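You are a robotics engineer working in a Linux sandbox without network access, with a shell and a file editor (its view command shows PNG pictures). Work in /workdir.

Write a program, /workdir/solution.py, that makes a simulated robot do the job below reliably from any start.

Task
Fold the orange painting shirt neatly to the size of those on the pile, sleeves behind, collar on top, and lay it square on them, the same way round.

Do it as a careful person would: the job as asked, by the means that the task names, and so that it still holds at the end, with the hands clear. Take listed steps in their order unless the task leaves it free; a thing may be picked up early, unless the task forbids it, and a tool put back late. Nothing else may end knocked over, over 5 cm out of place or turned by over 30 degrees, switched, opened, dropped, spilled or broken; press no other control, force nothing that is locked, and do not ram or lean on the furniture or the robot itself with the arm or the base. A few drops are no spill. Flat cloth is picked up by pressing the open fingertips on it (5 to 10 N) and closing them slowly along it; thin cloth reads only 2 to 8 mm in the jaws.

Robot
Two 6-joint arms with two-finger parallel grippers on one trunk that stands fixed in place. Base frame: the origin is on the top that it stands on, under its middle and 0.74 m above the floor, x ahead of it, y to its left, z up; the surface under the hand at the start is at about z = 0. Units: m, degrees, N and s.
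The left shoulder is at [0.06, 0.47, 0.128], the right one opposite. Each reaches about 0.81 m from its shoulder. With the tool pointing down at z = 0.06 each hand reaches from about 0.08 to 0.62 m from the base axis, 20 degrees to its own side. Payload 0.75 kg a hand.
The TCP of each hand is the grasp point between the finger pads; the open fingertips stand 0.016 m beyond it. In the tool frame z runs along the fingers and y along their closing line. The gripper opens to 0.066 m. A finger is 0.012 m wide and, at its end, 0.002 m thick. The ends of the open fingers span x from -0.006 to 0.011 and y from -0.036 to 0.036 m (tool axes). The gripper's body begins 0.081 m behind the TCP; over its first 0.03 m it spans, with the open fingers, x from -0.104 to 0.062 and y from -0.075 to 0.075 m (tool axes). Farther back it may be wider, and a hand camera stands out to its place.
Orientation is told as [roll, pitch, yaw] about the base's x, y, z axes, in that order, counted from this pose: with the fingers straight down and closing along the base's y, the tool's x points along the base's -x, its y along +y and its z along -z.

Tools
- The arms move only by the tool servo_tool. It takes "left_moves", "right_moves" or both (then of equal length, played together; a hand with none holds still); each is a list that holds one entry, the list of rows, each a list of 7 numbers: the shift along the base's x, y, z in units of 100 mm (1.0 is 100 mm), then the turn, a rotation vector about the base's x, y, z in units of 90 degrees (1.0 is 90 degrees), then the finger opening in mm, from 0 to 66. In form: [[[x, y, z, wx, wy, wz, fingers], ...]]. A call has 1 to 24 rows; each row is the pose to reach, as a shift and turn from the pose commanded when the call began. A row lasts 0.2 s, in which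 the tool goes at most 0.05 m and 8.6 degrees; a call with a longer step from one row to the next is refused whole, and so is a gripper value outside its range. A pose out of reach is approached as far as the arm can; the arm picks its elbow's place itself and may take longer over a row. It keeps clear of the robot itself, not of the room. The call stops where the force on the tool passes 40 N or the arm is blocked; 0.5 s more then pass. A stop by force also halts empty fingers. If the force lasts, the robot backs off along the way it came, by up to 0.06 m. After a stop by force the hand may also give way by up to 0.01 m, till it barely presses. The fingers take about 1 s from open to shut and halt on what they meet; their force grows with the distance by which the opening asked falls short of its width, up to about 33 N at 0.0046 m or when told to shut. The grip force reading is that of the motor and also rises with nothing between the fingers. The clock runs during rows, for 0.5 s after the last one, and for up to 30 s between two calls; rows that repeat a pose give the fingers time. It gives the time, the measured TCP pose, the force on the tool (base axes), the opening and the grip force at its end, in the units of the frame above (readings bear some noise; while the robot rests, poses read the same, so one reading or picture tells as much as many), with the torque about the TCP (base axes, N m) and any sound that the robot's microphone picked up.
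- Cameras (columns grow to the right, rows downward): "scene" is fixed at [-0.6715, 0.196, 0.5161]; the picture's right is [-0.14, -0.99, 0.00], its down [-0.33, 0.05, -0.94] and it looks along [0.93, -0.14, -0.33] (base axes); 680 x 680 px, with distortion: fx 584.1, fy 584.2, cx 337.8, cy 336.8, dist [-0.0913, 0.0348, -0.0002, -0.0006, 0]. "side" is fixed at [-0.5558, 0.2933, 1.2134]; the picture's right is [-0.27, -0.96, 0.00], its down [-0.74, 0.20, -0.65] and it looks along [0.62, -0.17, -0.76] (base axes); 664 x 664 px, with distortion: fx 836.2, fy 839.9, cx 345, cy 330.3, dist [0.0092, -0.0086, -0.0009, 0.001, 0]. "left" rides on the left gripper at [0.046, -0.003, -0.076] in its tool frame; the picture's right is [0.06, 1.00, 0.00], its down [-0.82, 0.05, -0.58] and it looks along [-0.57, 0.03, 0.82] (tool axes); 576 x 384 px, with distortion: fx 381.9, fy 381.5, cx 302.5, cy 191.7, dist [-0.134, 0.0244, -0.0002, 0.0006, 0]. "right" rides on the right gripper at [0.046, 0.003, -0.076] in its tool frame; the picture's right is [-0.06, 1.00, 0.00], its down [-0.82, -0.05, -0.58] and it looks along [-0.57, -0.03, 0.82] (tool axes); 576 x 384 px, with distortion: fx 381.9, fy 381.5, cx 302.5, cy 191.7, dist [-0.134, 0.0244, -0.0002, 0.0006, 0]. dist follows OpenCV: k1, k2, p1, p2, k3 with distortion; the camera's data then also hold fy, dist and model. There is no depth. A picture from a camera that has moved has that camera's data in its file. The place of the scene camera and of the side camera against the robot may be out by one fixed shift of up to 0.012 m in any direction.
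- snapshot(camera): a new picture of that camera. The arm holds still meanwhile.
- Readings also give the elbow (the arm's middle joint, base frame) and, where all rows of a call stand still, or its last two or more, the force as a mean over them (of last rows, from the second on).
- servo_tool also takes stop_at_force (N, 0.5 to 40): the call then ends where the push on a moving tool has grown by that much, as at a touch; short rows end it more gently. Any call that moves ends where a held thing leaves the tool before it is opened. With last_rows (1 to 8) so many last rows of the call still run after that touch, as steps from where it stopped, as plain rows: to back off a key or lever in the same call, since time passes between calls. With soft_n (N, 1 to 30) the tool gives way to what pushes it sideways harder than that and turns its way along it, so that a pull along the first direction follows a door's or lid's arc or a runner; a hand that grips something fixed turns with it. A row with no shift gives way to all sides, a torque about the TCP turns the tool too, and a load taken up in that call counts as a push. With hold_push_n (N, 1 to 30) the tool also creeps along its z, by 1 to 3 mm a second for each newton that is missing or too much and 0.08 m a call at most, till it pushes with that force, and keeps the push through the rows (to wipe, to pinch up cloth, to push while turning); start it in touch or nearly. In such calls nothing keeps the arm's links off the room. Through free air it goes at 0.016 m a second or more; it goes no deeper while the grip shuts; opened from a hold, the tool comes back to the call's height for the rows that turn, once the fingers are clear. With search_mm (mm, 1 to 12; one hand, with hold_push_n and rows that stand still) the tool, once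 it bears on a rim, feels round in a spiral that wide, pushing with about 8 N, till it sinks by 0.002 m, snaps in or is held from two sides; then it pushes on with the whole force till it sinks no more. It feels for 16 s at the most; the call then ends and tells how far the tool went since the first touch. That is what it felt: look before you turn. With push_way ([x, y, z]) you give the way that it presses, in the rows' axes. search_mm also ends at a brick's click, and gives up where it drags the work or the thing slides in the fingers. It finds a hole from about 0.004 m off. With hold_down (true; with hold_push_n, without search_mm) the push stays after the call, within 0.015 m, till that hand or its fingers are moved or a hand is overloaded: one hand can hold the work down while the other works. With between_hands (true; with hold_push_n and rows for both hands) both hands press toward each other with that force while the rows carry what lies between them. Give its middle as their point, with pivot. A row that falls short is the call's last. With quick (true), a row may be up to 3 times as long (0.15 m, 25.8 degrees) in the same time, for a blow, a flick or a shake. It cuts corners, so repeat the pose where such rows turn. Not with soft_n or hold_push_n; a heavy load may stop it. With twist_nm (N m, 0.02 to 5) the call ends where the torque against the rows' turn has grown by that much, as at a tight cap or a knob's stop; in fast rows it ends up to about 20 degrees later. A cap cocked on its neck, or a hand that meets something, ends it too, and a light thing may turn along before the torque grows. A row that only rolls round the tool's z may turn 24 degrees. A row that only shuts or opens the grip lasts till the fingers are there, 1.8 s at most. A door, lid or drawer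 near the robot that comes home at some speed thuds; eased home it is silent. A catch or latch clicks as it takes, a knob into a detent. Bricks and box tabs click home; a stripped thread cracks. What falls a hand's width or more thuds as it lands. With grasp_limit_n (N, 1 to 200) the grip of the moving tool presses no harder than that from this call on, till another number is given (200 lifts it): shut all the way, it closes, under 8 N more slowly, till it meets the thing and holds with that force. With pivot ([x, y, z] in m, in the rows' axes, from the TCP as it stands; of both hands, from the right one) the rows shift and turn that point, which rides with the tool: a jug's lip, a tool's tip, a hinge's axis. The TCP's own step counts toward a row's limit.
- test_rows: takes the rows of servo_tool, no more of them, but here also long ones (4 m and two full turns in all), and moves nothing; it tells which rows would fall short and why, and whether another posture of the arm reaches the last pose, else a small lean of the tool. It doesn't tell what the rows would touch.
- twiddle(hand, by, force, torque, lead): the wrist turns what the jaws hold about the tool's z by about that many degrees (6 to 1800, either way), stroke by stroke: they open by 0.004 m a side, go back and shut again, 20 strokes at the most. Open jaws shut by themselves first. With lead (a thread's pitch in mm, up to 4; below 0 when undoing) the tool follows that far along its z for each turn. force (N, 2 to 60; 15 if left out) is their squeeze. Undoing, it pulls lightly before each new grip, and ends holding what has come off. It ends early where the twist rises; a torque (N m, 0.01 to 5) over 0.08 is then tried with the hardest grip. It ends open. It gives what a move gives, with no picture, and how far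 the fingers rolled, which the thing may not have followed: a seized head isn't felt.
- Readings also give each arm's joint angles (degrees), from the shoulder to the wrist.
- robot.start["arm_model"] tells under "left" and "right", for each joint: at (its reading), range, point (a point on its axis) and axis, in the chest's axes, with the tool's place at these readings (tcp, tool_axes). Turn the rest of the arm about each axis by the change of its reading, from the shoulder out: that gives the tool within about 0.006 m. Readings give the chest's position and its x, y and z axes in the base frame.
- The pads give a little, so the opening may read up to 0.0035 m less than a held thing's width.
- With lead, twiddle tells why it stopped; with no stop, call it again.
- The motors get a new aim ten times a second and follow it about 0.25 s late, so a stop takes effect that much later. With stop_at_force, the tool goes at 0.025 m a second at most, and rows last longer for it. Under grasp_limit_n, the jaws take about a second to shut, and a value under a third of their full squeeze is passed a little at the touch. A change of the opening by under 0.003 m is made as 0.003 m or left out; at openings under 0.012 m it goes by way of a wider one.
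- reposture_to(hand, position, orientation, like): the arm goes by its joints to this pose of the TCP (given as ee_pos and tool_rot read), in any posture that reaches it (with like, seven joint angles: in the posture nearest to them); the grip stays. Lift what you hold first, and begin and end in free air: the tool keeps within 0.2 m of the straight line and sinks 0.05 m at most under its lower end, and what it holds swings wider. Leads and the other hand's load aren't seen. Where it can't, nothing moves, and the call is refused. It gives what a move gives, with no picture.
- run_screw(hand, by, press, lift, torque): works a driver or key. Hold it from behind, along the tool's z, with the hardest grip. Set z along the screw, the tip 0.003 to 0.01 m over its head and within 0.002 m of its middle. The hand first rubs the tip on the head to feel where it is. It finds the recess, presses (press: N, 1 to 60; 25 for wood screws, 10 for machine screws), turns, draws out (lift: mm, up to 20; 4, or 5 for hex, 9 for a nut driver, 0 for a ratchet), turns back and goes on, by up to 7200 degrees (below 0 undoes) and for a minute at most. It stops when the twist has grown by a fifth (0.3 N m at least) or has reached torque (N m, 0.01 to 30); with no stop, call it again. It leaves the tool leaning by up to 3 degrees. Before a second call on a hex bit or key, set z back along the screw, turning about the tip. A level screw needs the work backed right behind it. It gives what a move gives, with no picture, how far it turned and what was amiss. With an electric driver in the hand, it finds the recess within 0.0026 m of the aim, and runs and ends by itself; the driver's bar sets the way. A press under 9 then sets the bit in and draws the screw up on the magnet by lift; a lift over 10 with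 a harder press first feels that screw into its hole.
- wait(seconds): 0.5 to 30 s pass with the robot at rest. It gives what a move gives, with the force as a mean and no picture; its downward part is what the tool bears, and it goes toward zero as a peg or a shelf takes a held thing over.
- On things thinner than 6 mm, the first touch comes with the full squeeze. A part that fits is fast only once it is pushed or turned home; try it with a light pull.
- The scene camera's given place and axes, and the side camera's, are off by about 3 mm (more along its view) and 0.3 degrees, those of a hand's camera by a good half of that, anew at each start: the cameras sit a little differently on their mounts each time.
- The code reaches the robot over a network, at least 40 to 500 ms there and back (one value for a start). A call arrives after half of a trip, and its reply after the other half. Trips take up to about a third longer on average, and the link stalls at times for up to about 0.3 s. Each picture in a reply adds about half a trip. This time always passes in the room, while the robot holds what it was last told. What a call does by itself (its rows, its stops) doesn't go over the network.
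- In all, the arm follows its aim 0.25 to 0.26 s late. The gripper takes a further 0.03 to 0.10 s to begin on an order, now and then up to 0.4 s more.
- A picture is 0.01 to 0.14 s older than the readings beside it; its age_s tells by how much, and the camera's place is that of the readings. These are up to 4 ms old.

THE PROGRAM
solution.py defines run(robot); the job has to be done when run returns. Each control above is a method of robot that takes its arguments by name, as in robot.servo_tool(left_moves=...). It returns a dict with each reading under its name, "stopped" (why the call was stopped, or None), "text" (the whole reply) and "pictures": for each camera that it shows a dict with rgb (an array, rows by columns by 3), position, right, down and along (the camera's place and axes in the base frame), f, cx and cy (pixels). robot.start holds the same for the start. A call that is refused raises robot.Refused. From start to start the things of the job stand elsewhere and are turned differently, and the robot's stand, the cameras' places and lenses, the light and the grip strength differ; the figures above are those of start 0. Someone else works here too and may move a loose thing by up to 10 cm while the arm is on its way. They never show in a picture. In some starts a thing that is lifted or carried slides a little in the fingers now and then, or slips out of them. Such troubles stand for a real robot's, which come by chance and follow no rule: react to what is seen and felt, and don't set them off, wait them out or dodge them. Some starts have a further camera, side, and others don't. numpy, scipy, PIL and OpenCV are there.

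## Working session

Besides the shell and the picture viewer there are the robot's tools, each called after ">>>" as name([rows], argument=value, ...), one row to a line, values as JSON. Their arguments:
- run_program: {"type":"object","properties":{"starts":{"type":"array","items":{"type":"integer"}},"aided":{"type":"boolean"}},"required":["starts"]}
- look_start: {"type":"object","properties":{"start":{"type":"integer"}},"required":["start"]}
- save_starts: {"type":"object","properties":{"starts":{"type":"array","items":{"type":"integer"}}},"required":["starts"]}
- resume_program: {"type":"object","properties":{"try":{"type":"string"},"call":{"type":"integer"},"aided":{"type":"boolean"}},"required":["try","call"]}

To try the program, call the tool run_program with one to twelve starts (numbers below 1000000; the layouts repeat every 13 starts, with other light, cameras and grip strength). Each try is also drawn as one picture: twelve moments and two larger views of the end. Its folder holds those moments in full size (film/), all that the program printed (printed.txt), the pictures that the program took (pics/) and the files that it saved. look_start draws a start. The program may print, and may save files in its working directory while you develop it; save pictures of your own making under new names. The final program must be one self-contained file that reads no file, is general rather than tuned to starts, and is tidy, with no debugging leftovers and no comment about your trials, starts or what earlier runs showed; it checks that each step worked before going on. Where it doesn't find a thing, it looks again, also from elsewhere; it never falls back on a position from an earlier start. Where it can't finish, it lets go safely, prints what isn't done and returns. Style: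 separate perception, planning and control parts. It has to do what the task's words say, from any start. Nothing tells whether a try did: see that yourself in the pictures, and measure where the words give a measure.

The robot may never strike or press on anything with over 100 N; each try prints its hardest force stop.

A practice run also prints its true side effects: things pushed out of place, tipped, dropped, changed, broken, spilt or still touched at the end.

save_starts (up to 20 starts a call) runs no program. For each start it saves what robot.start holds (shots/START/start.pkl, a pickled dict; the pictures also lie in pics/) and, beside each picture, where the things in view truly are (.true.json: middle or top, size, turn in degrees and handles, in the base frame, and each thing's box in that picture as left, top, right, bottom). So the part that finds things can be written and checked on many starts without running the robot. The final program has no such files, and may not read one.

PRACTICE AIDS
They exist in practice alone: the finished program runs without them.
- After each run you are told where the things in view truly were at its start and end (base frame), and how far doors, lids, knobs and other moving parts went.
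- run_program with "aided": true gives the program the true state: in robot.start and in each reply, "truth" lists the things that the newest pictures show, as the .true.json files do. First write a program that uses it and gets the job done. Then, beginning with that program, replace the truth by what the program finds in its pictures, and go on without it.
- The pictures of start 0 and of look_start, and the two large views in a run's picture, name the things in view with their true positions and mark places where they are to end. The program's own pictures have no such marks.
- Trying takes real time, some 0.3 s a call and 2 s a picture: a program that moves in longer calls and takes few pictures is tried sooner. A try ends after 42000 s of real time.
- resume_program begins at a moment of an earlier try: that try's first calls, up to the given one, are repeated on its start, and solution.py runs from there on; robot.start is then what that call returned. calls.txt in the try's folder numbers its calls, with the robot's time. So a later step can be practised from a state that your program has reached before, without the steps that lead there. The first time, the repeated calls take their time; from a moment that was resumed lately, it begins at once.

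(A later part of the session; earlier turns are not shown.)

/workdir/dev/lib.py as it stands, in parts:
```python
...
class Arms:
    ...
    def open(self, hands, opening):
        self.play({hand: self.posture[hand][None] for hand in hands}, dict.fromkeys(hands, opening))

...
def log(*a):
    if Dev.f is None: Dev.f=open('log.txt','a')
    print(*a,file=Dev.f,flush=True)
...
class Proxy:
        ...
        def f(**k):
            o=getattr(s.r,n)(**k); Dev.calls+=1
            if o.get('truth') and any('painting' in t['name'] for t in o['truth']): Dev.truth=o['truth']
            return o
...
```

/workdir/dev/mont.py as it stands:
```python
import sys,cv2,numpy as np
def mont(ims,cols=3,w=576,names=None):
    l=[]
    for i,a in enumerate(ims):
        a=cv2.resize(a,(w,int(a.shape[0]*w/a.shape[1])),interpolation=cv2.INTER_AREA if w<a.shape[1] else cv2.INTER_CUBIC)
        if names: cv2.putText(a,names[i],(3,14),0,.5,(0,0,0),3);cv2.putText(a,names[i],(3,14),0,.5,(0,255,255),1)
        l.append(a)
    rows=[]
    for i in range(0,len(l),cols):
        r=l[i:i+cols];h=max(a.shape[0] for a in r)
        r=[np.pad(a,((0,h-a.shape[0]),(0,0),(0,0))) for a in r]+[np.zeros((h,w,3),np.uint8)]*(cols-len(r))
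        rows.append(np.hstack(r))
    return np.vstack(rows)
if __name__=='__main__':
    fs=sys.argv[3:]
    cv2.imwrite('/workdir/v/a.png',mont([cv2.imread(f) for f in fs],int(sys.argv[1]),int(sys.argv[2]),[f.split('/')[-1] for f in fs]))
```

```bash
cd /workdir/dev; cp -r ../src /tmp/src_v6; cat > pick.py <<'E'
import sys,glob,cv2,re,numpy as np
sys.path.insert(0,'/workdir/dev')
from mont import mont
run=int(sys.argv[1]); cols=int(sys.argv[2]); w=int(sys.argv[3]); pat=sys.argv[4]
fs=[f for k in sys.argv[5:] or ['*'] for f in sorted(glob.glob(f'/workdir/runs/{run:03d}_start{k}/m*.jpg')) if re.search(pat,f.split('/')[-1])]
cv2.imwrite('/workdir/v/a.png',mont([cv2.imread(f) for f in fs],cols,w,[f.split('start')[1].replace('/m',':')[:-4] for f in fs])); print(len(fs))
E
./py pick.py 20 7 280 'spre|flat' 43 44 46; grep -h "STATE\|LIE" ../runs/020_start43/log.txt | cut -c1-150
```

```text
35
STATE opened misfit 49.1 lack 289 share 0.15 print 0 flanks []
STATE hung misfit 44.9 lack 172 share 0.27 print 0 flanks [(52, 269), (54, 269), (54, 192)]
STATE hung by a corner misfit 43.9 lack 185 share 0.31 print 119 flanks [(49, 337), (50, 337), (50, 35)]
STATE opened misfit 31.0 lack 99 share 0.72 print 901 flanks [(17, 20), (37, 36), (50, 316)]
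LIE flat misfit 6.2 lack 11 [ 0.2348 -0.0328] 93 strain [-0.034 -0.015 -0.034] folds 0 print 1000
STATE opened misfit 6.2 lack 11 share 0.93 print 1000 flanks [(16, 10), (25, 15), (42, 46)]
STATE opened misfit 7.3 lack 26 share 0.91 print 0 flanks [(23, 17), (31, 19), (34, 38)]
STATE opened misfit 25.9 lack 98 share 0.81 print 0 flanks [(27, 73), (28, 25), (29, 110)]
STATE opened misfit 33.4 lack 115 share 0.6 print 370 flanks [(29, 49), (37, 360), (38, 324)]
STATE opened misfit 28.1 lack 105 share 0.71 print 437 flanks [(27, 62), (27, 204), (30, 188)]
STATE opened misfit 30.3 lack 93 share 0.69 print 371 flanks [(23, 79), (33, 69), (35, 200)]
STATE opened misfit 30.8 lack 92 share 0.68 print 268 flanks [(25, 71), (34, 201), (34, 201)]
STATE opened misfit 20.5 lack 58 share 0.81 print 467 flanks [(25, 53), (30, 22), (43, 337)]
STATE opened misfit 24.8 lack 76 share 0.75 print 0 flanks [(24, 51), (27, 54), (34, 28)]
STATE opened misfit 23.8 lack 70 share 0.81 print 0 flanks [(26, 51), (37, 18), (46, 20)]
STATE opened misfit 31.4 lack 89 share 0.7 print 34 flanks [(32, 76), (33, 201), (34, 348)]
STATE opened misfit 19.0 lack 80 share 0.82 print 206 flanks [(25, 64), (28, 64), (45, 335)]
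STATE opened misfit 26.7 lack 40 share 0.76 print 0 flanks [(18, 46), (30, 25), (36, 37)]
```

View /workdir/v/a.png

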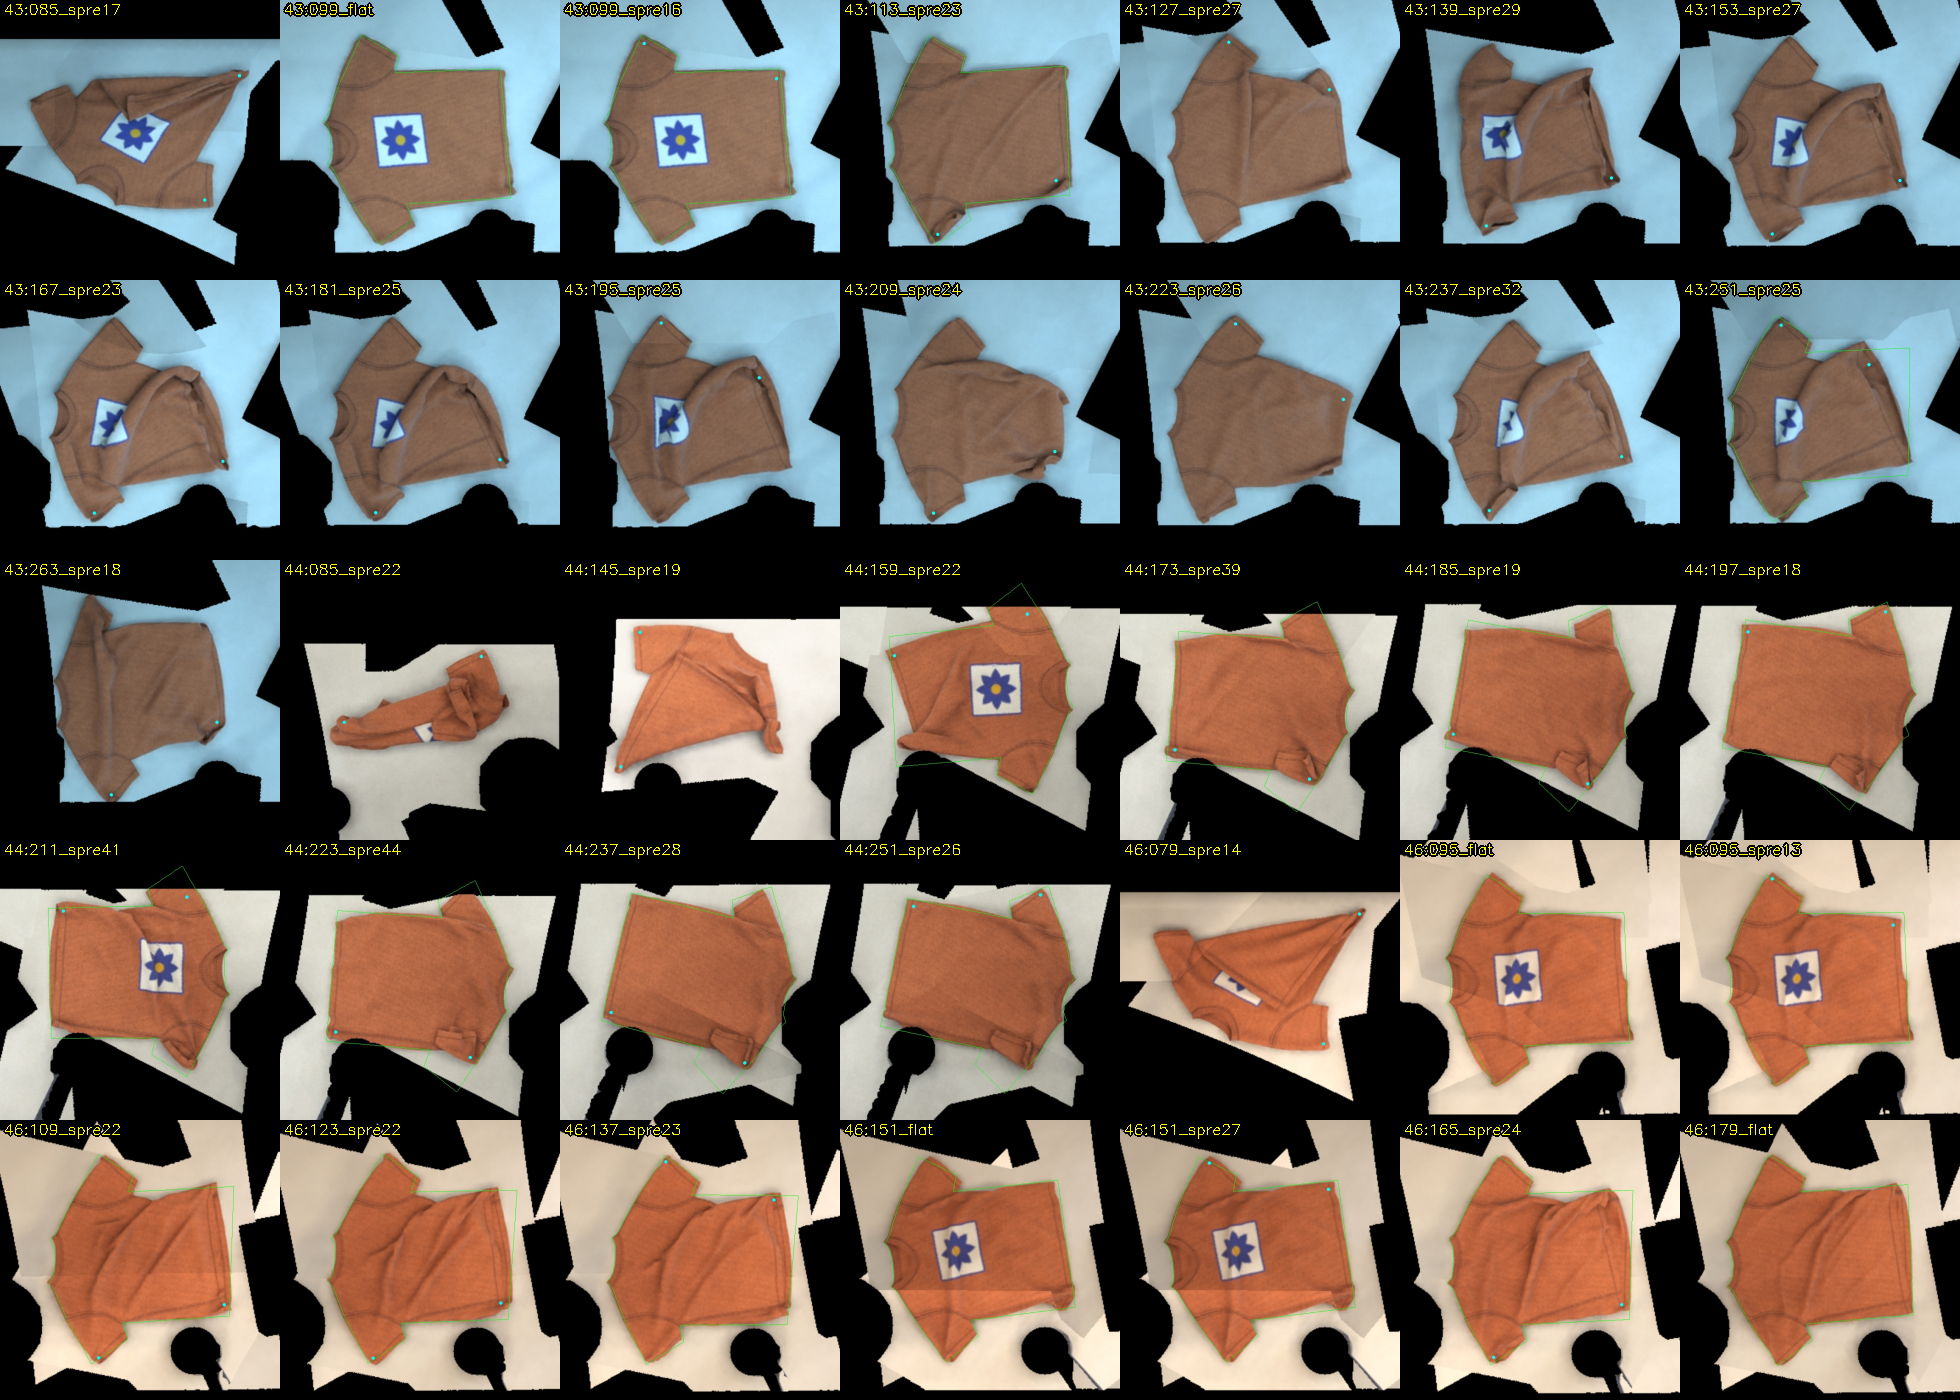

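```bash
cd /workdir/dev; cat > pin.py <<'E'
import sys,glob,re
run=int(sys.argv[1])
for k in sys.argv[2:] or ['*']:
  for f in sorted(glob.glob(f'/workdir/runs/{run:03d}_start{k}/log.txt')):
    out=[]
    for l in open(f):
        if l.startswith('MOVE'): out.append(' | '+l.split()[1][:3])
        m=re.match(r'#(\d+) .*PINCH (\w) \[(.*?)\].* w (\S+) (\S+)',l)
        if m: out.append(f' {m[2]}{m[4]}')
    print(f.split('start')[1][:-8],''.join(out))
E
./py pin.py 20; ./py pick.py 20 8 245 'towed|packet|BAD|piled|_ob'; for d in ../runs/020_*; do echo ${d##*start}; grep -h "^STRIP\|^TOWED\|^PACKET\|^TOP" $d/log.txt | cut -c1-300; done
```

```text
39  | dra l2.7 | dra l4.6 | str l6.0 r3.3 | dra l3.8 | dra l3.9 | str l4.6 r4.3 | dra l3.3 | dra l2.9 | str l4.3 r3.0 | dra l2.6 | str l3.5 r5.4 | spr l2.8 r4.1 | spr l4.8 r3.2 | spr l2.7 r3.6 | sid l3.2 r3.8 | sid l4.9 r4.4 | tow r4.7 l2.1 | hal r1.8 l1.5 | car l7.2 r6.8
40  | dra l4.6 | dra l3.4 | str l1.0 r2.2 | dra l2.6 | dra l4.8 | str l2.9 r1.4 | dra l2.4 | str l2.9 r2.9 | spr l2.4 r2.9 | spr l2.9 r4.6 | dra l3.1 | str l2.9 r4.3 | spr l3.1 r1.9 | spr l2.9 r3.8 | spr l2.2 r4.3 | spr l2.2 r3.6 | spr l3.8 r2.4 | spr l3.1 r4.3 | spr l2.4 r4.6
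41  | dra r7.1 | dra r3.4 | str r3.8 l3.2 | spr r2.9 l2.5 | spr r2.5 l3.8 | sid r4.4 l4.2 | sid r3.4 l4.2 | tow r6.1 l3.4 | hal r0.0 l0.0 | hal r4.2 l0.0 | hal r4.4 l2.1 | dra r6.3 | dra r6.3 | str r3.8 l3.4 | dra r5.7 | dra r5.3 | str r4.2 l2.7 | dra r2.1 | dra r7.8 | str r2.3 l2.1
42  | dra l4.4 | dra l2.6 | str l2.2 r3.0 | spr l3.7 r3.3 | spr l4.8 r2.2 | sid l2.6 r3.7 | sid l5.6 r4.8 | tow r3.7 l3.0 | hal r2.2 l0.0 | hal r0.0 l0.0 | hal r2.2 l1.9 | car l8.9 r7.4 | cle r3.3 | dra l7.0 | dra l8.1 | str l5.2 r3.3 | spr l4.4 r3.3 | spr l2.6 r4.8 | sid l4.1 r3.3 | sid l3.7 r4.4
43  | dra l4.3 | dra l4.3 | str l4.7 r5.3 | spr l2.8 r3.1 | spr l3.1 r4.0 | spr l3.1 r4.7 | spr l4.3 r2.2 | spr l4.3 r3.4 | spr l2.5 r1.9 | spr l2.5 r2.5 | spr l2.5 r4.7 | spr l3.7 r2.8 | spr l2.8 r3.1 | spr l4.3 r4.7 | spr l5.0 r3.7 | spr l3.7 r2.2
44  | dra r3.7 | dra r3.4 | spr r3.1 l3.1 | dra r4.1 | str r3.7 l3.1 | dra r2.0 | str r5.1 l3.7 | spr r4.4 l3.1 | spr r2.0 l3.1 | spr r3.1 l4.4 | spr r2.7 l4.8 | spr r4.1 l4.8 | spr r2.7 l4.1 | spr r2.7 l4.1 | spr r3.1 l5.4
45  | dra r3.6 | dra r4.9 | str r3.5 l2.9 | spr r3.4 l4.2 | spr r2.5 l2.9 | spr r2.5 l4.6 | sid r2.9 l4.6 | spr r2.7 l3.2 | sid r3.9 l2.7 | sid r4.9 l4.7 | tow r3.2 l4.7 | hal r2.2 l3.5 | car r8.5 l7.5 | car r3.2 l5.5 | dra r6.0 | dra r4.2 | str r3.4 l3.6 | dra r4.4
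46  | dra l3.0 | dra l4.3 | str l3.6 r2.6 | spr l3.0 r2.6 | spr l3.0 r3.0 | spr l2.3 r3.0 | spr l4.0 r4.3 | spr l2.3 r4.0 | spr l2.6 r3.3 | spr l5.0 r3.6 | sid l2.3 r3.0 | sid l3.6 r4.0 | tow r3.3 l3.0 | hal r2.0 l2.6 | dra l3.3 | dra l6.3 | str l4.6 r5.0 | dra l2.0
48  | dra l3.0 | dra l4.2 | str l1.3 r2.2 | spr l4.8 r2.7 | sid l2.2 r2.6 | sid l3.4 r2.6 | tow r2.6 l2.2 | hal r1.9 l2.1 | ref r0.0 l3.4 | dra l5.8 | dra l7.4 | str l2.6 r2.6 | dra l4.2 | dra l5.8 | str l4.3 r4.5 | dra l2.6 | str l2.7 r5.1 | dra l4.2 | dra l3.4 | str l3.8 r2.9 | dra l4.5
49  | dra l2.4 | dra l1.8 | str l3.6 r2.4 | spr l2.7 r5.1 | spr l2.4 r3.3 | sid l3.0 r5.1 | sid l3.9 r3.9 | tow r3.0 l3.9 | hal r2.7 l0.0 | hal r5.1 l2.4 | ref l3.0 r3.6 | dra l3.3 | dra l6.9 | dra l3.3 | str l4.5 r4.5 | spr l3.9 r3.6 | spr l2.7 r3.0 | spr l5.1 r3.0
50  | dra r4.3 | dra r2.5 | str r3.2 l2.2 | spr r4.3 l3.4 | spr r2.2 l4.5 | spr r2.2 l4.5 | sid r2.9 l2.4 | sid r3.9 l4.3 | tow r5.0 l4.5 | hal r3.7 l1.6 | car r4.6 l7.8 | car r4.3 l9.2 | dra r4.0 | dra r3.2 | spr r4.2 l4.5 | dra r2.2 | str r5.0 l3.4
51  | dra r3.4 | dra r3.2 | str r5.0 l2.9 | spr r3.2 l2.7 | spr | spr | spr | spr | spr | spr | spr | spr | spr | spr | spr | spr | spr | spr | spr
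31
39
STRIP [ 0.281 -0.015] 100.1 L 0.432 W 0.184 bulge 0.006 tips [ 0.436  0.042  0.427 -0.058] widths [0.16  0.186 0.184]
TOWED [ 0.331 -0.211] 103.4 L 0.376 W 0.186 bulge 0.051 tips [ 0.38   0.044  0.371 -0.056] widths [0.022 0.165 0.186]
PACKET True True [0.288 0.174] -89.6 L 0.236 W 0.193 bulge 0.002 tips [ 0.2339  0.0558  0.2387 -0.0481] widths [0.195 0.195 0.175] flower [ 0.0665 -0.0039] ang 2.6 skew -0.004 stray 0.001 gap 0.007 [ 0.1788  0.0514  0.1632 -0.0425]
TOP overhang 0.008 shift [-0.0028  0.0009] turn 3.8 gaps 0.016
40
41
STRIP [0.221 0.09 ] -94.7 L 0.437 W 0.163 bulge 0.004 tips [ 0.44   0.054  0.434 -0.046] widths [0.159 0.166 0.161]
TOWED [0.223 0.147] -94.7 L 0.295 W 0.165 bulge 0.001 tips [ 0.298  0.052  0.292 -0.05 ] widths [0.165 0.164 0.16 ]
TOWED [0.22  0.148] -93.7 L 0.302 W 0.167 bulge 0.001 tips [ 0.305  0.048  0.299 -0.048] widths [0.158 0.165 0.162]
TOWED [0.218 0.15 ] -93.2 L 0.307 W 0.167 bulge 0.002 tips [ 0.306  0.046  0.307 -0.048] widths [0.15  0.165 0.162]
42
STRIP [ 0.213 -0.102] 88.1 L 0.431 W 0.169 bulge 0.004 tips [ 0.433  0.042  0.429 -0.056] widths [0.153 0.17  0.171]
TOWED [ 0.221 -0.249] 91.1 L 0.398 W 0.173 bulge 0.006 tips [ 0.4    0.044  0.396 -0.054] widths [0.055 0.173 0.173]
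TOWED [ 0.217 -0.251] 90.2 L 0.401 W 0.173 bulge 0.005 tips [ 0.399  0.04   0.403 -0.054] widths [0.058 0.173 0.173]
TOWED [ 0.214 -0.255] 89.7 L 0.408 W 0.175 bulge 0.004 tips [ 0.405  0.038  0.411 -0.052] widths [0.053 0.173 0.173]
PACKET True True [0.224 0.048] -88.9 L 0.209 W 0.183 bulge 0.002 tips [ 0.209  0.02   0.208 -0.02 ] widths [0.181 0.183 0.181] flower [ 0.0271 -0.0047] ang -4.8 skew -0.010 stray 0.016 gap 0.052 [ 0.2014  0.0326  0.1706 -0.0078]
TOP overhang 0.044 shift [0.0084 0.0125] turn -6.6 gaps 0.026
STRIP [ 0.204 -0.101] 86.0 L 0.430 W 0.169 bulge 0.003 tips [ 0.43   0.046  0.43  -0.05 ] widths [0.149 0.17  0.167]
43
44
45
STRIP [0.2 0.1] -87.9 L 0.436 W 0.175 bulge 0.003 tips [ 0.437  0.046  0.435 -0.054] widths [0.164 0.177 0.175]
TOWED [0.193 0.147] -88.8 L 0.288 W 0.175 bulge 0.005 tips [ 0.288  0.052  0.288 -0.05 ] widths [0.181 0.171 0.175]
PACKET True True [ 0.189 -0.101] 89.0 L 0.227 W 0.181 bulge 0.004 tips [ 0.221  0.044  0.233 -0.05 ] widths [0.177 0.183 0.165] flower [ 0.0596 -0.0014] ang -0.2 skew -0.004 stray 0.009 gap 0.034 [ 0.1792  0.06    0.1908 -0.0318]
TOP overhang 0.011 shift [ 0.0048 -0.0099] turn -5.3 gaps 0.027
PACKET True False [ 0.222 -0.12 ] 105.0 L 0.259 W 0.207 bulge 0.007 tips [ 0.2621  0.0277  0.2557 -0.0761] widths [0.151 0.212 0.166] flower [ 0.0892 -0.0138] ang -3.5 skew -0.046 stray 0.017 gap 0.021 [ 0.1037 -0.0467  0.1774 -0.0499]
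46
STRIP [ 0.25  -0.074] 95.1 L 0.440 W 0.180 bulge 0.004 tips [ 0.442  0.046  0.437 -0.052] widths [0.164 0.184 0.18 ]
TOWED [ 0.266 -0.302] 93.9 L 0.449 W 0.183 bulge 0.003 tips [ 0.451  0.05   0.446 -0.048] widths [0.019 0.182 0.18 ]
PACKET False False [0.208 0.123] -79.8 L 0.209 W 0.180 bulge 0.004 tips [ 0.21   0.062  0.208 -0.028] widths [0.182 0.18  0.174] flower [ 0.0341 -0.0103] ang 4.4 skew 0.036 stray 0.010 gap 0.047 [ 0.1862  0.0135  0.1869 -0.0445]
48
STRIP [ 0.234 -0.114] 90.9 L 0.437 W 0.181 bulge 0.003 tips [ 0.442  0.05   0.432 -0.044] widths [0.187 0.179 0.175]
TOWED [ 0.24  -0.198] 91.4 L 0.336 W 0.179 bulge 0.016 tips [ 0.34   0.05   0.332 -0.046] widths [0.18  0.177 0.175]
PACKET True False [0.252 0.075] -99.1 L 0.226 W 0.198 bulge 0.006 tips [ 0.222  0.068  0.23  -0.02 ] widths [0.185 0.199 0.207] flower [ 0.0564 -0.0022] ang 9.5 skew 0.052 stray 0.007 gap 0.026 [ 0.1854  0.0394  0.1768 -0.0339]
PACKET True False [0.255 0.077] -99.9 L 0.231 W 0.200 bulge 0.004 tips [ 0.2193  0.0877  0.2425 -0.0137] widths [0.185 0.202 0.195] flower [ 0.0652 -0.0008] ang 12.9 skew 0.078 stray 0.000 gap 0.017 [ 0.1844  0.0402  0.1739 -0.0337]
49
STRIP [ 0.234 -0.053] 92.9 L 0.434 W 0.175 bulge 0.003 tips [ 0.433  0.058  0.434 -0.042] widths [0.166 0.175 0.167]
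TOWED [ 0.242 -0.185] 96.7 L 0.324 W 0.174 bulge 0.054 tips [ 0.324  0.06   0.323 -0.042] widths [0.03  0.173 0.168]
TOWED [ 0.24 -0.18] 95.8 L 0.315 W 0.174 bulge 0.058 tips [ 0.313  0.062  0.316 -0.04 ] widths [0.031 0.174 0.168]
PACKET True False [0.217 0.129] -81.1 L 0.218 W 0.183 bulge 0.006 tips [ 0.217  0.02   0.219 -0.07 ] widths [0.184 0.183 0.176] flower [ 0.046  -0.0134] ang -1.4 skew -0.032 stray 0.004 gap 0.038 [ 0.1775  0.0411  0.1751 -0.0132]
PACKET True False [0.222 0.117] -77.6 L 0.226 W 0.189 bulge 0.006 tips [ 0.2217  0.055   0.2293 -0.0487] widths [0.192 0.189 0.177] flower [ 0.056  -0.0094] ang 4.2 skew 0.024 stray 0.005 gap 0.017 [ 0.1814  0.0292  0.1753 -0.0217]
50
STRIP [0.227 0.058] -94.3 L 0.438 W 0.177 bulge 0.003 tips [ 0.439  0.054  0.437 -0.046] widths [0.16  0.18  0.177]
TOWED [0.234 0.169] -94.6 L 0.310 W 0.176 bulge 0.109 tips [ 0.31   0.054  0.31  -0.046] widths [0.035 0.174 0.177]
PACKET True True [ 0.204 -0.158] 83.1 L 0.214 W 0.179 bulge 0.009 tips [ 0.217  0.028  0.211 -0.022] widths [0.181 0.182 0.182] flower [0.0399 0.0019] ang -0.1 skew 0.014 stray 0.007 gap 0.042 [ 0.1638 -0.0062  0.1763 -0.0429]
TOP overhang 0.022 shift [ 0.006  -0.0136] turn 5.0 gaps 0.025
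PACKET False True [ 0.277 -0.179] 116.9 L 0.240 W 0.235 bulge 0.021 tips [ 0.235  0.02   0.244 -0.02 ] widths [0.178 0.246 0.214] flower [ 0.0875 -0.0192] ang 22.7 skew 0.008 stray 0.020 gap 0.060 [ 0.0044 -0.0391  0.1494 -0.0935]
51
```

View /workdir/v/a.png

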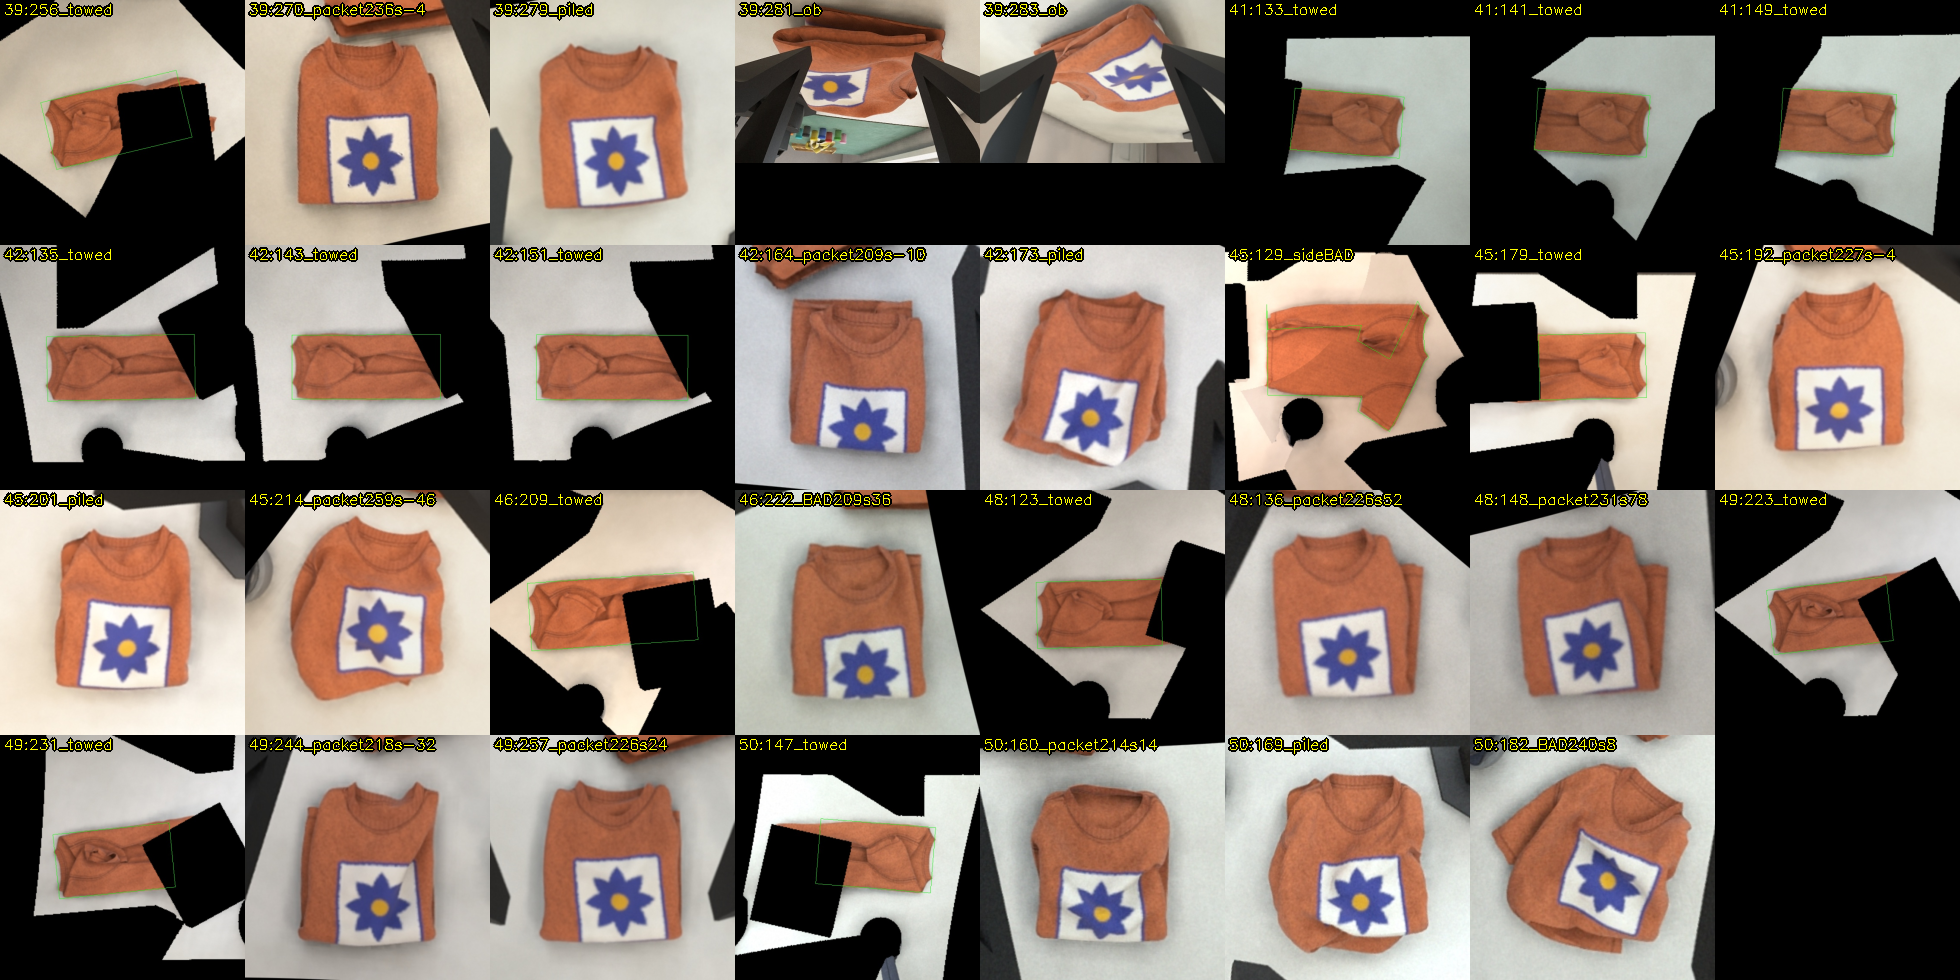

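```bash
cd /workdir/runs; sed -n '/^#9[0-9] /,$p' 020_start45/log.txt | cut -c1-170 | head -60; echo; grep -h "reach\|stopped" 020_start{44,51,40,41}/log.txt | cut -c1-330 | awk 'NR<=5 || /held thing/'
```

```text
#90 t=192.0 r=2451 r n=4q tip [ 0.259 -0.336  0.455] err [ 5.1  1.3 -5.7] q [ 11 -25  71  27 108 142] F [2.0, -0.1, 2.7] w 65.9 0.0  
#91 view right [[0.086, 0.087, 0.017], [0.332, 0.083, 0.002], [0.438, -0.253, 0.001], [-0.046, -0.234, 0.006]] [0.189, -0.304, 0.006] 0.88 0.029 C [[0.343, 0.086, 0.004],
STATE opened misfit 13.1 lack 37 share 0.91 print 0 flanks [(16, 12), (24, 15), (55, 444)]
MOVE spreading 1.54 50 from [[-0.04, -0.221, 0.0], [0.086, 0.064, 0.0]] to [[-0.032, -0.225, 0.012], [0.091, 0.077, 0.012]] (7,)
#92 t=197.9 r=2473 l n=12q tip [0.086 0.064 0.075] err [ 3.3 -2.9  5. ] q [ 79   2 118  22  41 -49] F [0.3, -0.7, 0.8] w 32.0 0.0  
#92 t=197.9 r=2473 r n=12q tip [-0.04  -0.221  0.075] err [ 2.2  2.7 -3.3] q [112 -10 129   0  62  45] F [-0.2, -0.2, 1.7] w 31.9 0.1  
#95 t=200.9 r=2488 r n=2 tip [-0.04  -0.221  0.004] err [1.1 1.  0. ] q [112  -1 135   0  46  45] F [-0.5, -0.5, 2.2] w 31.9 0.0  
#95 t=200.9 r=2488 l n=2 tip [0.086 0.064 0.004] err [-0.4 -0.6  0.9] q [ 79  11 123  30  29 -59] F [-0.2, 0.7, 4.3] w 31.9 0.1  
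#96 t=204.7 PINCH r [-0.0365 -0.2191  0.0032] aim [-0.0399 -0.2207  0.004 ] F [0.5, 0.2, 8.2] w 2.5 21.1 
#96 t=204.7 PINCH l [0.0877 0.0605 0.0044] aim [0.0859 0.0639 0.004 ] F [0.8, -0.6, 8.1] w 2.9 20.7 
#97 t=209.6 r=2670 r n=20 tip [ 0.297 -0.241  0.468] err [0.9 2.7 2.9] q [ 40 -13  58   6  99 -25] F [1.5, 0.9, 0.5] w 2.5 20.9  
#97 t=209.6 r=2670 l n=20 tip [0.412 0.033 0.379] err [ 0.   1.3 -2.3] q [ 51  18  43   0  75 -61] F [-0.2, 0.2, -1.9] w 2.9 20.7  
#98 t=214.3 r=2765 r n=19 tip [ 0.313 -0.255  0.334] err [ 4.5  3.  -0.1] q [ 39  -2  69   2 111 -28] F [3.8, 3.1, 3.3] w 2.3 20.9  
#98 t=214.3 r=2765 l n=19 tip [0.34  0.055 0.237] err [-1.2  1.7 -1.7] q [ 56  28  44   0 102 -56] F [-0.4, -0.2, 0.4] w 2.9 20.8  
#99 t=219.2 r=2863 r n=19 tip [-0.052 -0.224  0.087] err [ 2.1  1.6 -1.8] q [114 -11 127   0  64  46] F [-0.5, 0.3, -2.5] w 26.4 0.0  
#99 t=219.2 r=2863 l n=19 tip [0.071 0.079 0.087] err [-0.7 -0.3 -4.2] q [ 82  -2 121  19  41 -42] F [-0.3, -0.4, -3.0] w 25.7 0.0  
held True
#100 t=221.8 r=2909 l n=8q tip [0.266 0.28  0.455] err [ 3.  -0.8  0.5] q [  67  -14   62  -35  113 -136] F [-0.6, 0.0, -3.3] w 65.8 0.0  
#100 t=221.8 r=2909 r n=8q tip [ 0.204 -0.401  0.342] err [ 3.5 -3.8  0.1] q [ 25 -42 100   0 105  46] F [1.3, -0.4, -2.9] w 66.0 0.0  
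#101 view left [[0.062, 0.11, 0.002], [0.341, 0.101, 0.002], [0.442, -0.229, 0.008], [-0.049, -0.226, 0.009]] [0.194, -0.307, 0.002] 0.95 0.02 C [[0.348, 0.103, 0.01], [0
#102 t=224.7 r=2958 l n=6q tip [0.208 0.402 0.343] err [-2.6  1.7 -0. ] q [  25  -42  100    0  105 -136] F [0.4, -1.0, 3.3] w 65.8 0.1  
#102 t=224.7 r=2958 r n=6q tip [ 0.307 -0.165  0.464] err [2.  0.5 2.8] q [ 28  -3  58  45  95 144] F [-2.3, -2.0, -2.9] w 66.0 0.0  
#103 view right [[0.062, 0.11, 0.002], [0.341, 0.101, 0.002], [0.442, -0.229, 0.008], [-0.049, -0.226, 0.009]] [0.194, -0.307, 0.002] 0.95 0.02 C [[0.348, 0.103, 0.01], [
#104 t=227.0 r=2994 r n=3q tip [ 0.178 -0.263  0.455] err [0.4 2.  2.2] q [ 31 -22  68  36 114 128] F [1.5, 0.5, 2.0] w 66.0 0.1  
#105 view right [[0.062, 0.11, 0.002], [0.341, 0.101, 0.002], [0.442, -0.229, 0.008], [-0.049, -0.226, 0.009]] [0.194, -0.307, 0.002] 0.95 0.02 C [[0.348, 0.103, 0.01], [
STATE opened misfit 5.7 lack 16 share 0.98 print 0 flanks [(12, 9), (22, 12), (32, 74)]
MOVE spreading 1.07 50 from [[-0.044, -0.211, 0.0], [0.08, 0.096, 0.0]] to [[-0.032, -0.225, 0.012], [0.091, 0.077, 0.012]] (7,)
#106 t=232.5 r=3084 l n=10q tip [0.08  0.096 0.075] err [-1.9 -0.4 -4.9] q [ 81  -2 121  15  44 -40] F [-0.5, -0.1, 1.6] w 31.9 0.1  
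#106 t=232.5 r=3084 r n=10q tip [-0.044 -0.211  0.075] err [ 3.2  1.5 -1.7] q [114 -11 129  -4  58  49] F [-0.4, 0.4, 1.4] w 32.0 0.0  
#109 t=235.8 r=3134 r n=2 tip [-0.044 -0.211  0.004] err [ 2.4 -0.7  0.9] q [114  -1 136  -5  42  50] F [-0.4, -0.1, 1.8] w 32.0 0.2  
#109 t=235.8 r=3134 l n=2 tip [0.08  0.096 0.004] err [0.6 0.  3.5] q [ 81   7 127  20  30 -46] F [-0.1, -0.1, 2.6] w 31.9 0.0  
#110 t=243.1 PINCH r [-0.0407 -0.2112  0.003 ] aim [-0.0439 -0.2105  0.004 ] F [-0.4, 0.5, 8.6] w 2.5 21.3 
#110 t=243.1 PINCH l [0.0811 0.0924 0.004 ] aim [0.08   0.0957 0.004 ] F [0.7, -0.9, 8.1] w 4.6 5.7 
#111 t=248.0 r=3437 r n=21 tip [ 0.264 -0.241  0.447] err [3.5 0.5 0.8] q [ 45 -12  58   5 108 -21] F [-0.2, -0.1, -2.8] w 2.5 20.3  
#111 t=248.0 r=3437 l n=21 tip [0.384 0.054 0.362] err [ 1.8 -0.5  0.3] q [ 52  17  43   0  85 -60] F [1.2, -2.2, 0.1] w 3.9 3.9  
#112 t=252.8 r=3526 r n=20 tip [ 0.328 -0.257  0.345] err [1.8 0.4 0.2] q [ 37   0  64   3 112 -30] F [3.9, 1.9, 2.8] w 2.5 20.8  
#112 t=252.8 r=3526 l n=20 tip [0.356 0.054 0.249] err [-0.4  1.7  2.9] q [ 55  27  44   0  99 -57] F [-2.6, 1.5, -2.0] w 3.8 4.0  
#113 t=257.7 r=3624 r n=20 tip [-0.052 -0.224  0.087] err [ 1.9  0.2 -1.3] q [114 -11 127   0  64  46] F [0.4, 1.2, -2.4] w 26.5 0.1  
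#113 t=257.7 r=3624 l n=20 tip [0.071 0.079 0.087] err [ 0.5 -2.   3.6] q [ 82  -2 121  19  41 -42] F [0.1, -0.4, -0.9] w 25.7 0.0  
held True
#114 t=260.3 r=3631 l n=8q tip [0.266 0.28  0.455] err [-1.9 -0.4  1. ] q [  67  -14   62  -35  113 -136] F [0.4, -0.3, -3.1] w 65.7 0.0  
#114 t=260.3 r=3631 r n=8q tip [ 0.204 -0.401  0.342] err [-0.7 -3.5  3.6] q [ 25 -42 100   0 105  46] F [0.7, 1.5, -2.7] w 66.0 0.2  
#115 view left [[0.084, 0.093, 0.002], [0.336, 0.09, 0.002], [0.457, -0.241, 0.008], [-0.038, -0.236, 0.004]] [0.209, -0.324, 0.003] 0.96 0.023 C [[0.457, -0.241, 0.008],
#116 t=263.0 r=3638 l n=6q tip [0.208 0.402 0.343] err [-0.3  2.1  1.5] q [  25  -42  100    0  105 -136] F [1.3, -0.3, 3.7] w 65.7 0.0  
#116 t=263.0 r=3638 r n=6q tip [ 0.307 -0.165  0.464] err [1.8 1.2 1.3] q [ 28  -3  58  45  95 144] F [-1.3, -1.0, -2.4] w 66.0 0.1  
#117 view right [[0.084, 0.093, 0.002], [0.336, 0.09, 0.002], [0.457, -0.241, 0.008], [-0.038, -0.236, 0.004]] [0.209, -0.324, 0.003] 0.96 0.023 C [[0.457, -0.241, 0.008]
#118 t=265.2 r=3645 r n=3q tip [ 0.178 -0.263  0.455] err [ 0.3 -0.7  3.3] q [ 31 -22  68  36 114 128] F [1.3, 1.2, 3.7] w 66.0 0.0  
#119 view right [[0.084, 0.093, 0.002], [0.336, 0.09, 0.002], [0.457, -0.241, 0.008], [-0.038, -0.236, 0.004]] [0.209, -0.324, 0.003] 0.96 0.023 C [[0.457, -0.241, 0.008]
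LIE flat misfit 5.4 lack 24 [0.203  0.0933] 271 strain [-0.008  0.006  0.027] folds 0 print 0
halfwidths []
MOVE side_fold 0.02 17 from [[0.433, -0.237, 0.0], [0.336, 0.074, 0.0]] to [[0.199, -0.245, 0.018], [0.266, 0.072, 0.014]] (7,)
#120 t=269.4 r=3656 l n=11q tip [0.336 0.074 0.075] err [-2.4  1.6  4.6] q [ 55  28  76   0  76 -33] F [-2.6, 3.5, -0.8] w 31.7 0.1  
#120 t=269.4 r=3656 r n=11q tip [ 0.433 -0.237  0.075] err [ 1.6 -5.3  2.1] q [ 32  20  90   0  71 -60] F [-0.5, 1.6, 2.2] w 32.0 0.1  
#123 t=272.4 r=3667 r n=2 tip [ 0.433 -0.237  0.004] err [0.9 1.  3.1] q [ 32  25  95   0  59 -60] F [0.6, 0.6, 1.3] w 32.0 0.1  
#123 t=272.4 r=3667 l n=2 tip [0.336 0.074 0.004] err [-2.8  0.1  2.2] q [ 55  33  82   0  65 -33] F [1.3, -1.6, 1.1] w 31.7 0.1  
#124 t=279.8 PINCH r [ 0.434  -0.2345 -0.0004] aim [ 0.4326 -0.2368  0.004 ] F [-0.5, 0.6, 8.7] w 2.9 5.5 
#124 t=279.8 PINCH l [0.3316 0.0727 0.002 ] aim [0.3362 0.0742 0.004 ] F [-1.7, 0.1, 8.4] w 4.6 4.5 
#125 t=284.1 r=3946 r n=16 tip [ 0.169 -0.246  0.093] err [-1.5 -1.5 -2.6] q [ 64 -15 130   0  66 -28] F [-0.6, 0.4, -1.4] w 22.4 0.0  
#125 t=284.1 r=3946 l n=16 tip [0.236 0.071 0.089] err [-3.7  3.  -4. ] q [ 66  18  89   0  73 -22] F [0.8, -0.9, -2.4] w 22.0 0.1  
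held True

#23 t=31.2 r=67 l n=8q tip [0.137 0.319 0.282] err [0. 0. 0.] q [ 50 -71 133  11  68 147] F [0.2, 0.3, 2.0] w 66.0 0.1  ["left hand out of reach, approached as far as the arm can: row 7 (row 7: the arm can't take that pose from this posture; short by 0.006 m and 2.0 degrees)"]
#23 t=31.2 r=67 r n=8q tip [ 0.255 -0.161  0.363] err [0. 0. 0.] q [ 46 -39 127  59  25 157] F [1.8, 0.8, 0.7] w 66.0 0.0  ["left hand out of reach, approached as far as the arm can: row 7 (row 7: the arm can't take that pose from this posture; short by 0.006 m and 2.0 degrees)"]
#88 t=192.7 r=2551 l n=11q tip [0.071 0.003 0.081] err [0. 0. 0.] q [ 82   7 114  29  30 -49] F [1.5, -0.3, 1.8] w 31.9 0.1  ["left hand out of reach, approached as far as the arm can: row 10 (row 10: the arm would meet the robot's body; short by 0.007 m and 1.0 degrees)"]
#88 t=192.7 r=2551 r n=11q tip [-0.036 -0.317  0.073] err [0. 0. 0.] q [106 -12 134  14  79  28] F [-1.3, 2.7, 0.5] w 31.9 0.1  ["left hand out of reach, approached as far as the arm can: row 10 (row 10: the arm would meet the robot's body; short by 0.007 m and 1.0 degrees)"]
#99 t=211.1 r=2891 l n=11q tip [0.071 0.003 0.073] err [0. 0. 0.] q [ 82   8 114  31  29 -50] F [1.4, -0.3, 1.5] w 31.9 0.0  ["left hand out of reach, approached as far as the arm can: row 10 (row 10: the arm would meet the robot's body; short by 0.007 m and 1.0 degrees)"]
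#190 t=375.4 r=4653 l n=19 tip [0.467 0.211 0.084] err [0. 0. 0.] q [ 33  28  75   0  78 -80] F [0.2, -0.6, -2.1] w 0.0 21.6 stopped in row 4 (left hand): the held thing left the tool; the commanded pose is now the measured one ['stopped in row 4 (left hand): the held thing left the tool; the commanded pose is now the measured o
#190 t=375.4 r=4653 r n=19 tip [ 0.352 -0.071  0.067] err [0. 0. 0.] q [ 54  31  72   0  77 -14] F [0.2, 0.7, -2.6] w 4.3 6.6 stopped in row 4 (left hand): the held thing left the tool; the commanded pose is now the measured one ['stopped in row 4 (left hand): the held thing left the tool; the commanded pose is now the measured 
LETGO <run_path>.Trouble: a move was cut short (stopped in row 4 (left hand): the held thing left the tool; the commanded pose is now the measured one)
#155 t=343.7 r=4920 r n=19 tip [ 0.253 -0.177  0.042] err [0. 0. 0.] q [ 47  15 106  16  73  44] F [-1.4, -2.6, 1.3] w 0.0 19.2 stopped in row 4 (right hand): the held thing left the tool; the commanded pose is now the measured one ['stopped in row 4 (right hand): the held thing left the tool; the commanded pose is now the measu
#155 t=343.7 r=4920 l n=19 tip [ 0.146 -0.167  0.028] err [0. 0. 0.] q [ 90  59  32 -23  76 -96] F [-0.7, 5.9, -0.1] w 1.9 24.2 stopped in row 4 (right hand): the held thing left the tool; the commanded pose is now the measured one ['stopped in row 4 (right hand): the held thing left the tool; the commanded pose is now the measu
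LETGO <run_path>.Trouble: a move was cut short (stopped in row 4 (right hand): the held thing left the tool; the commanded pose is now the measured one)
```

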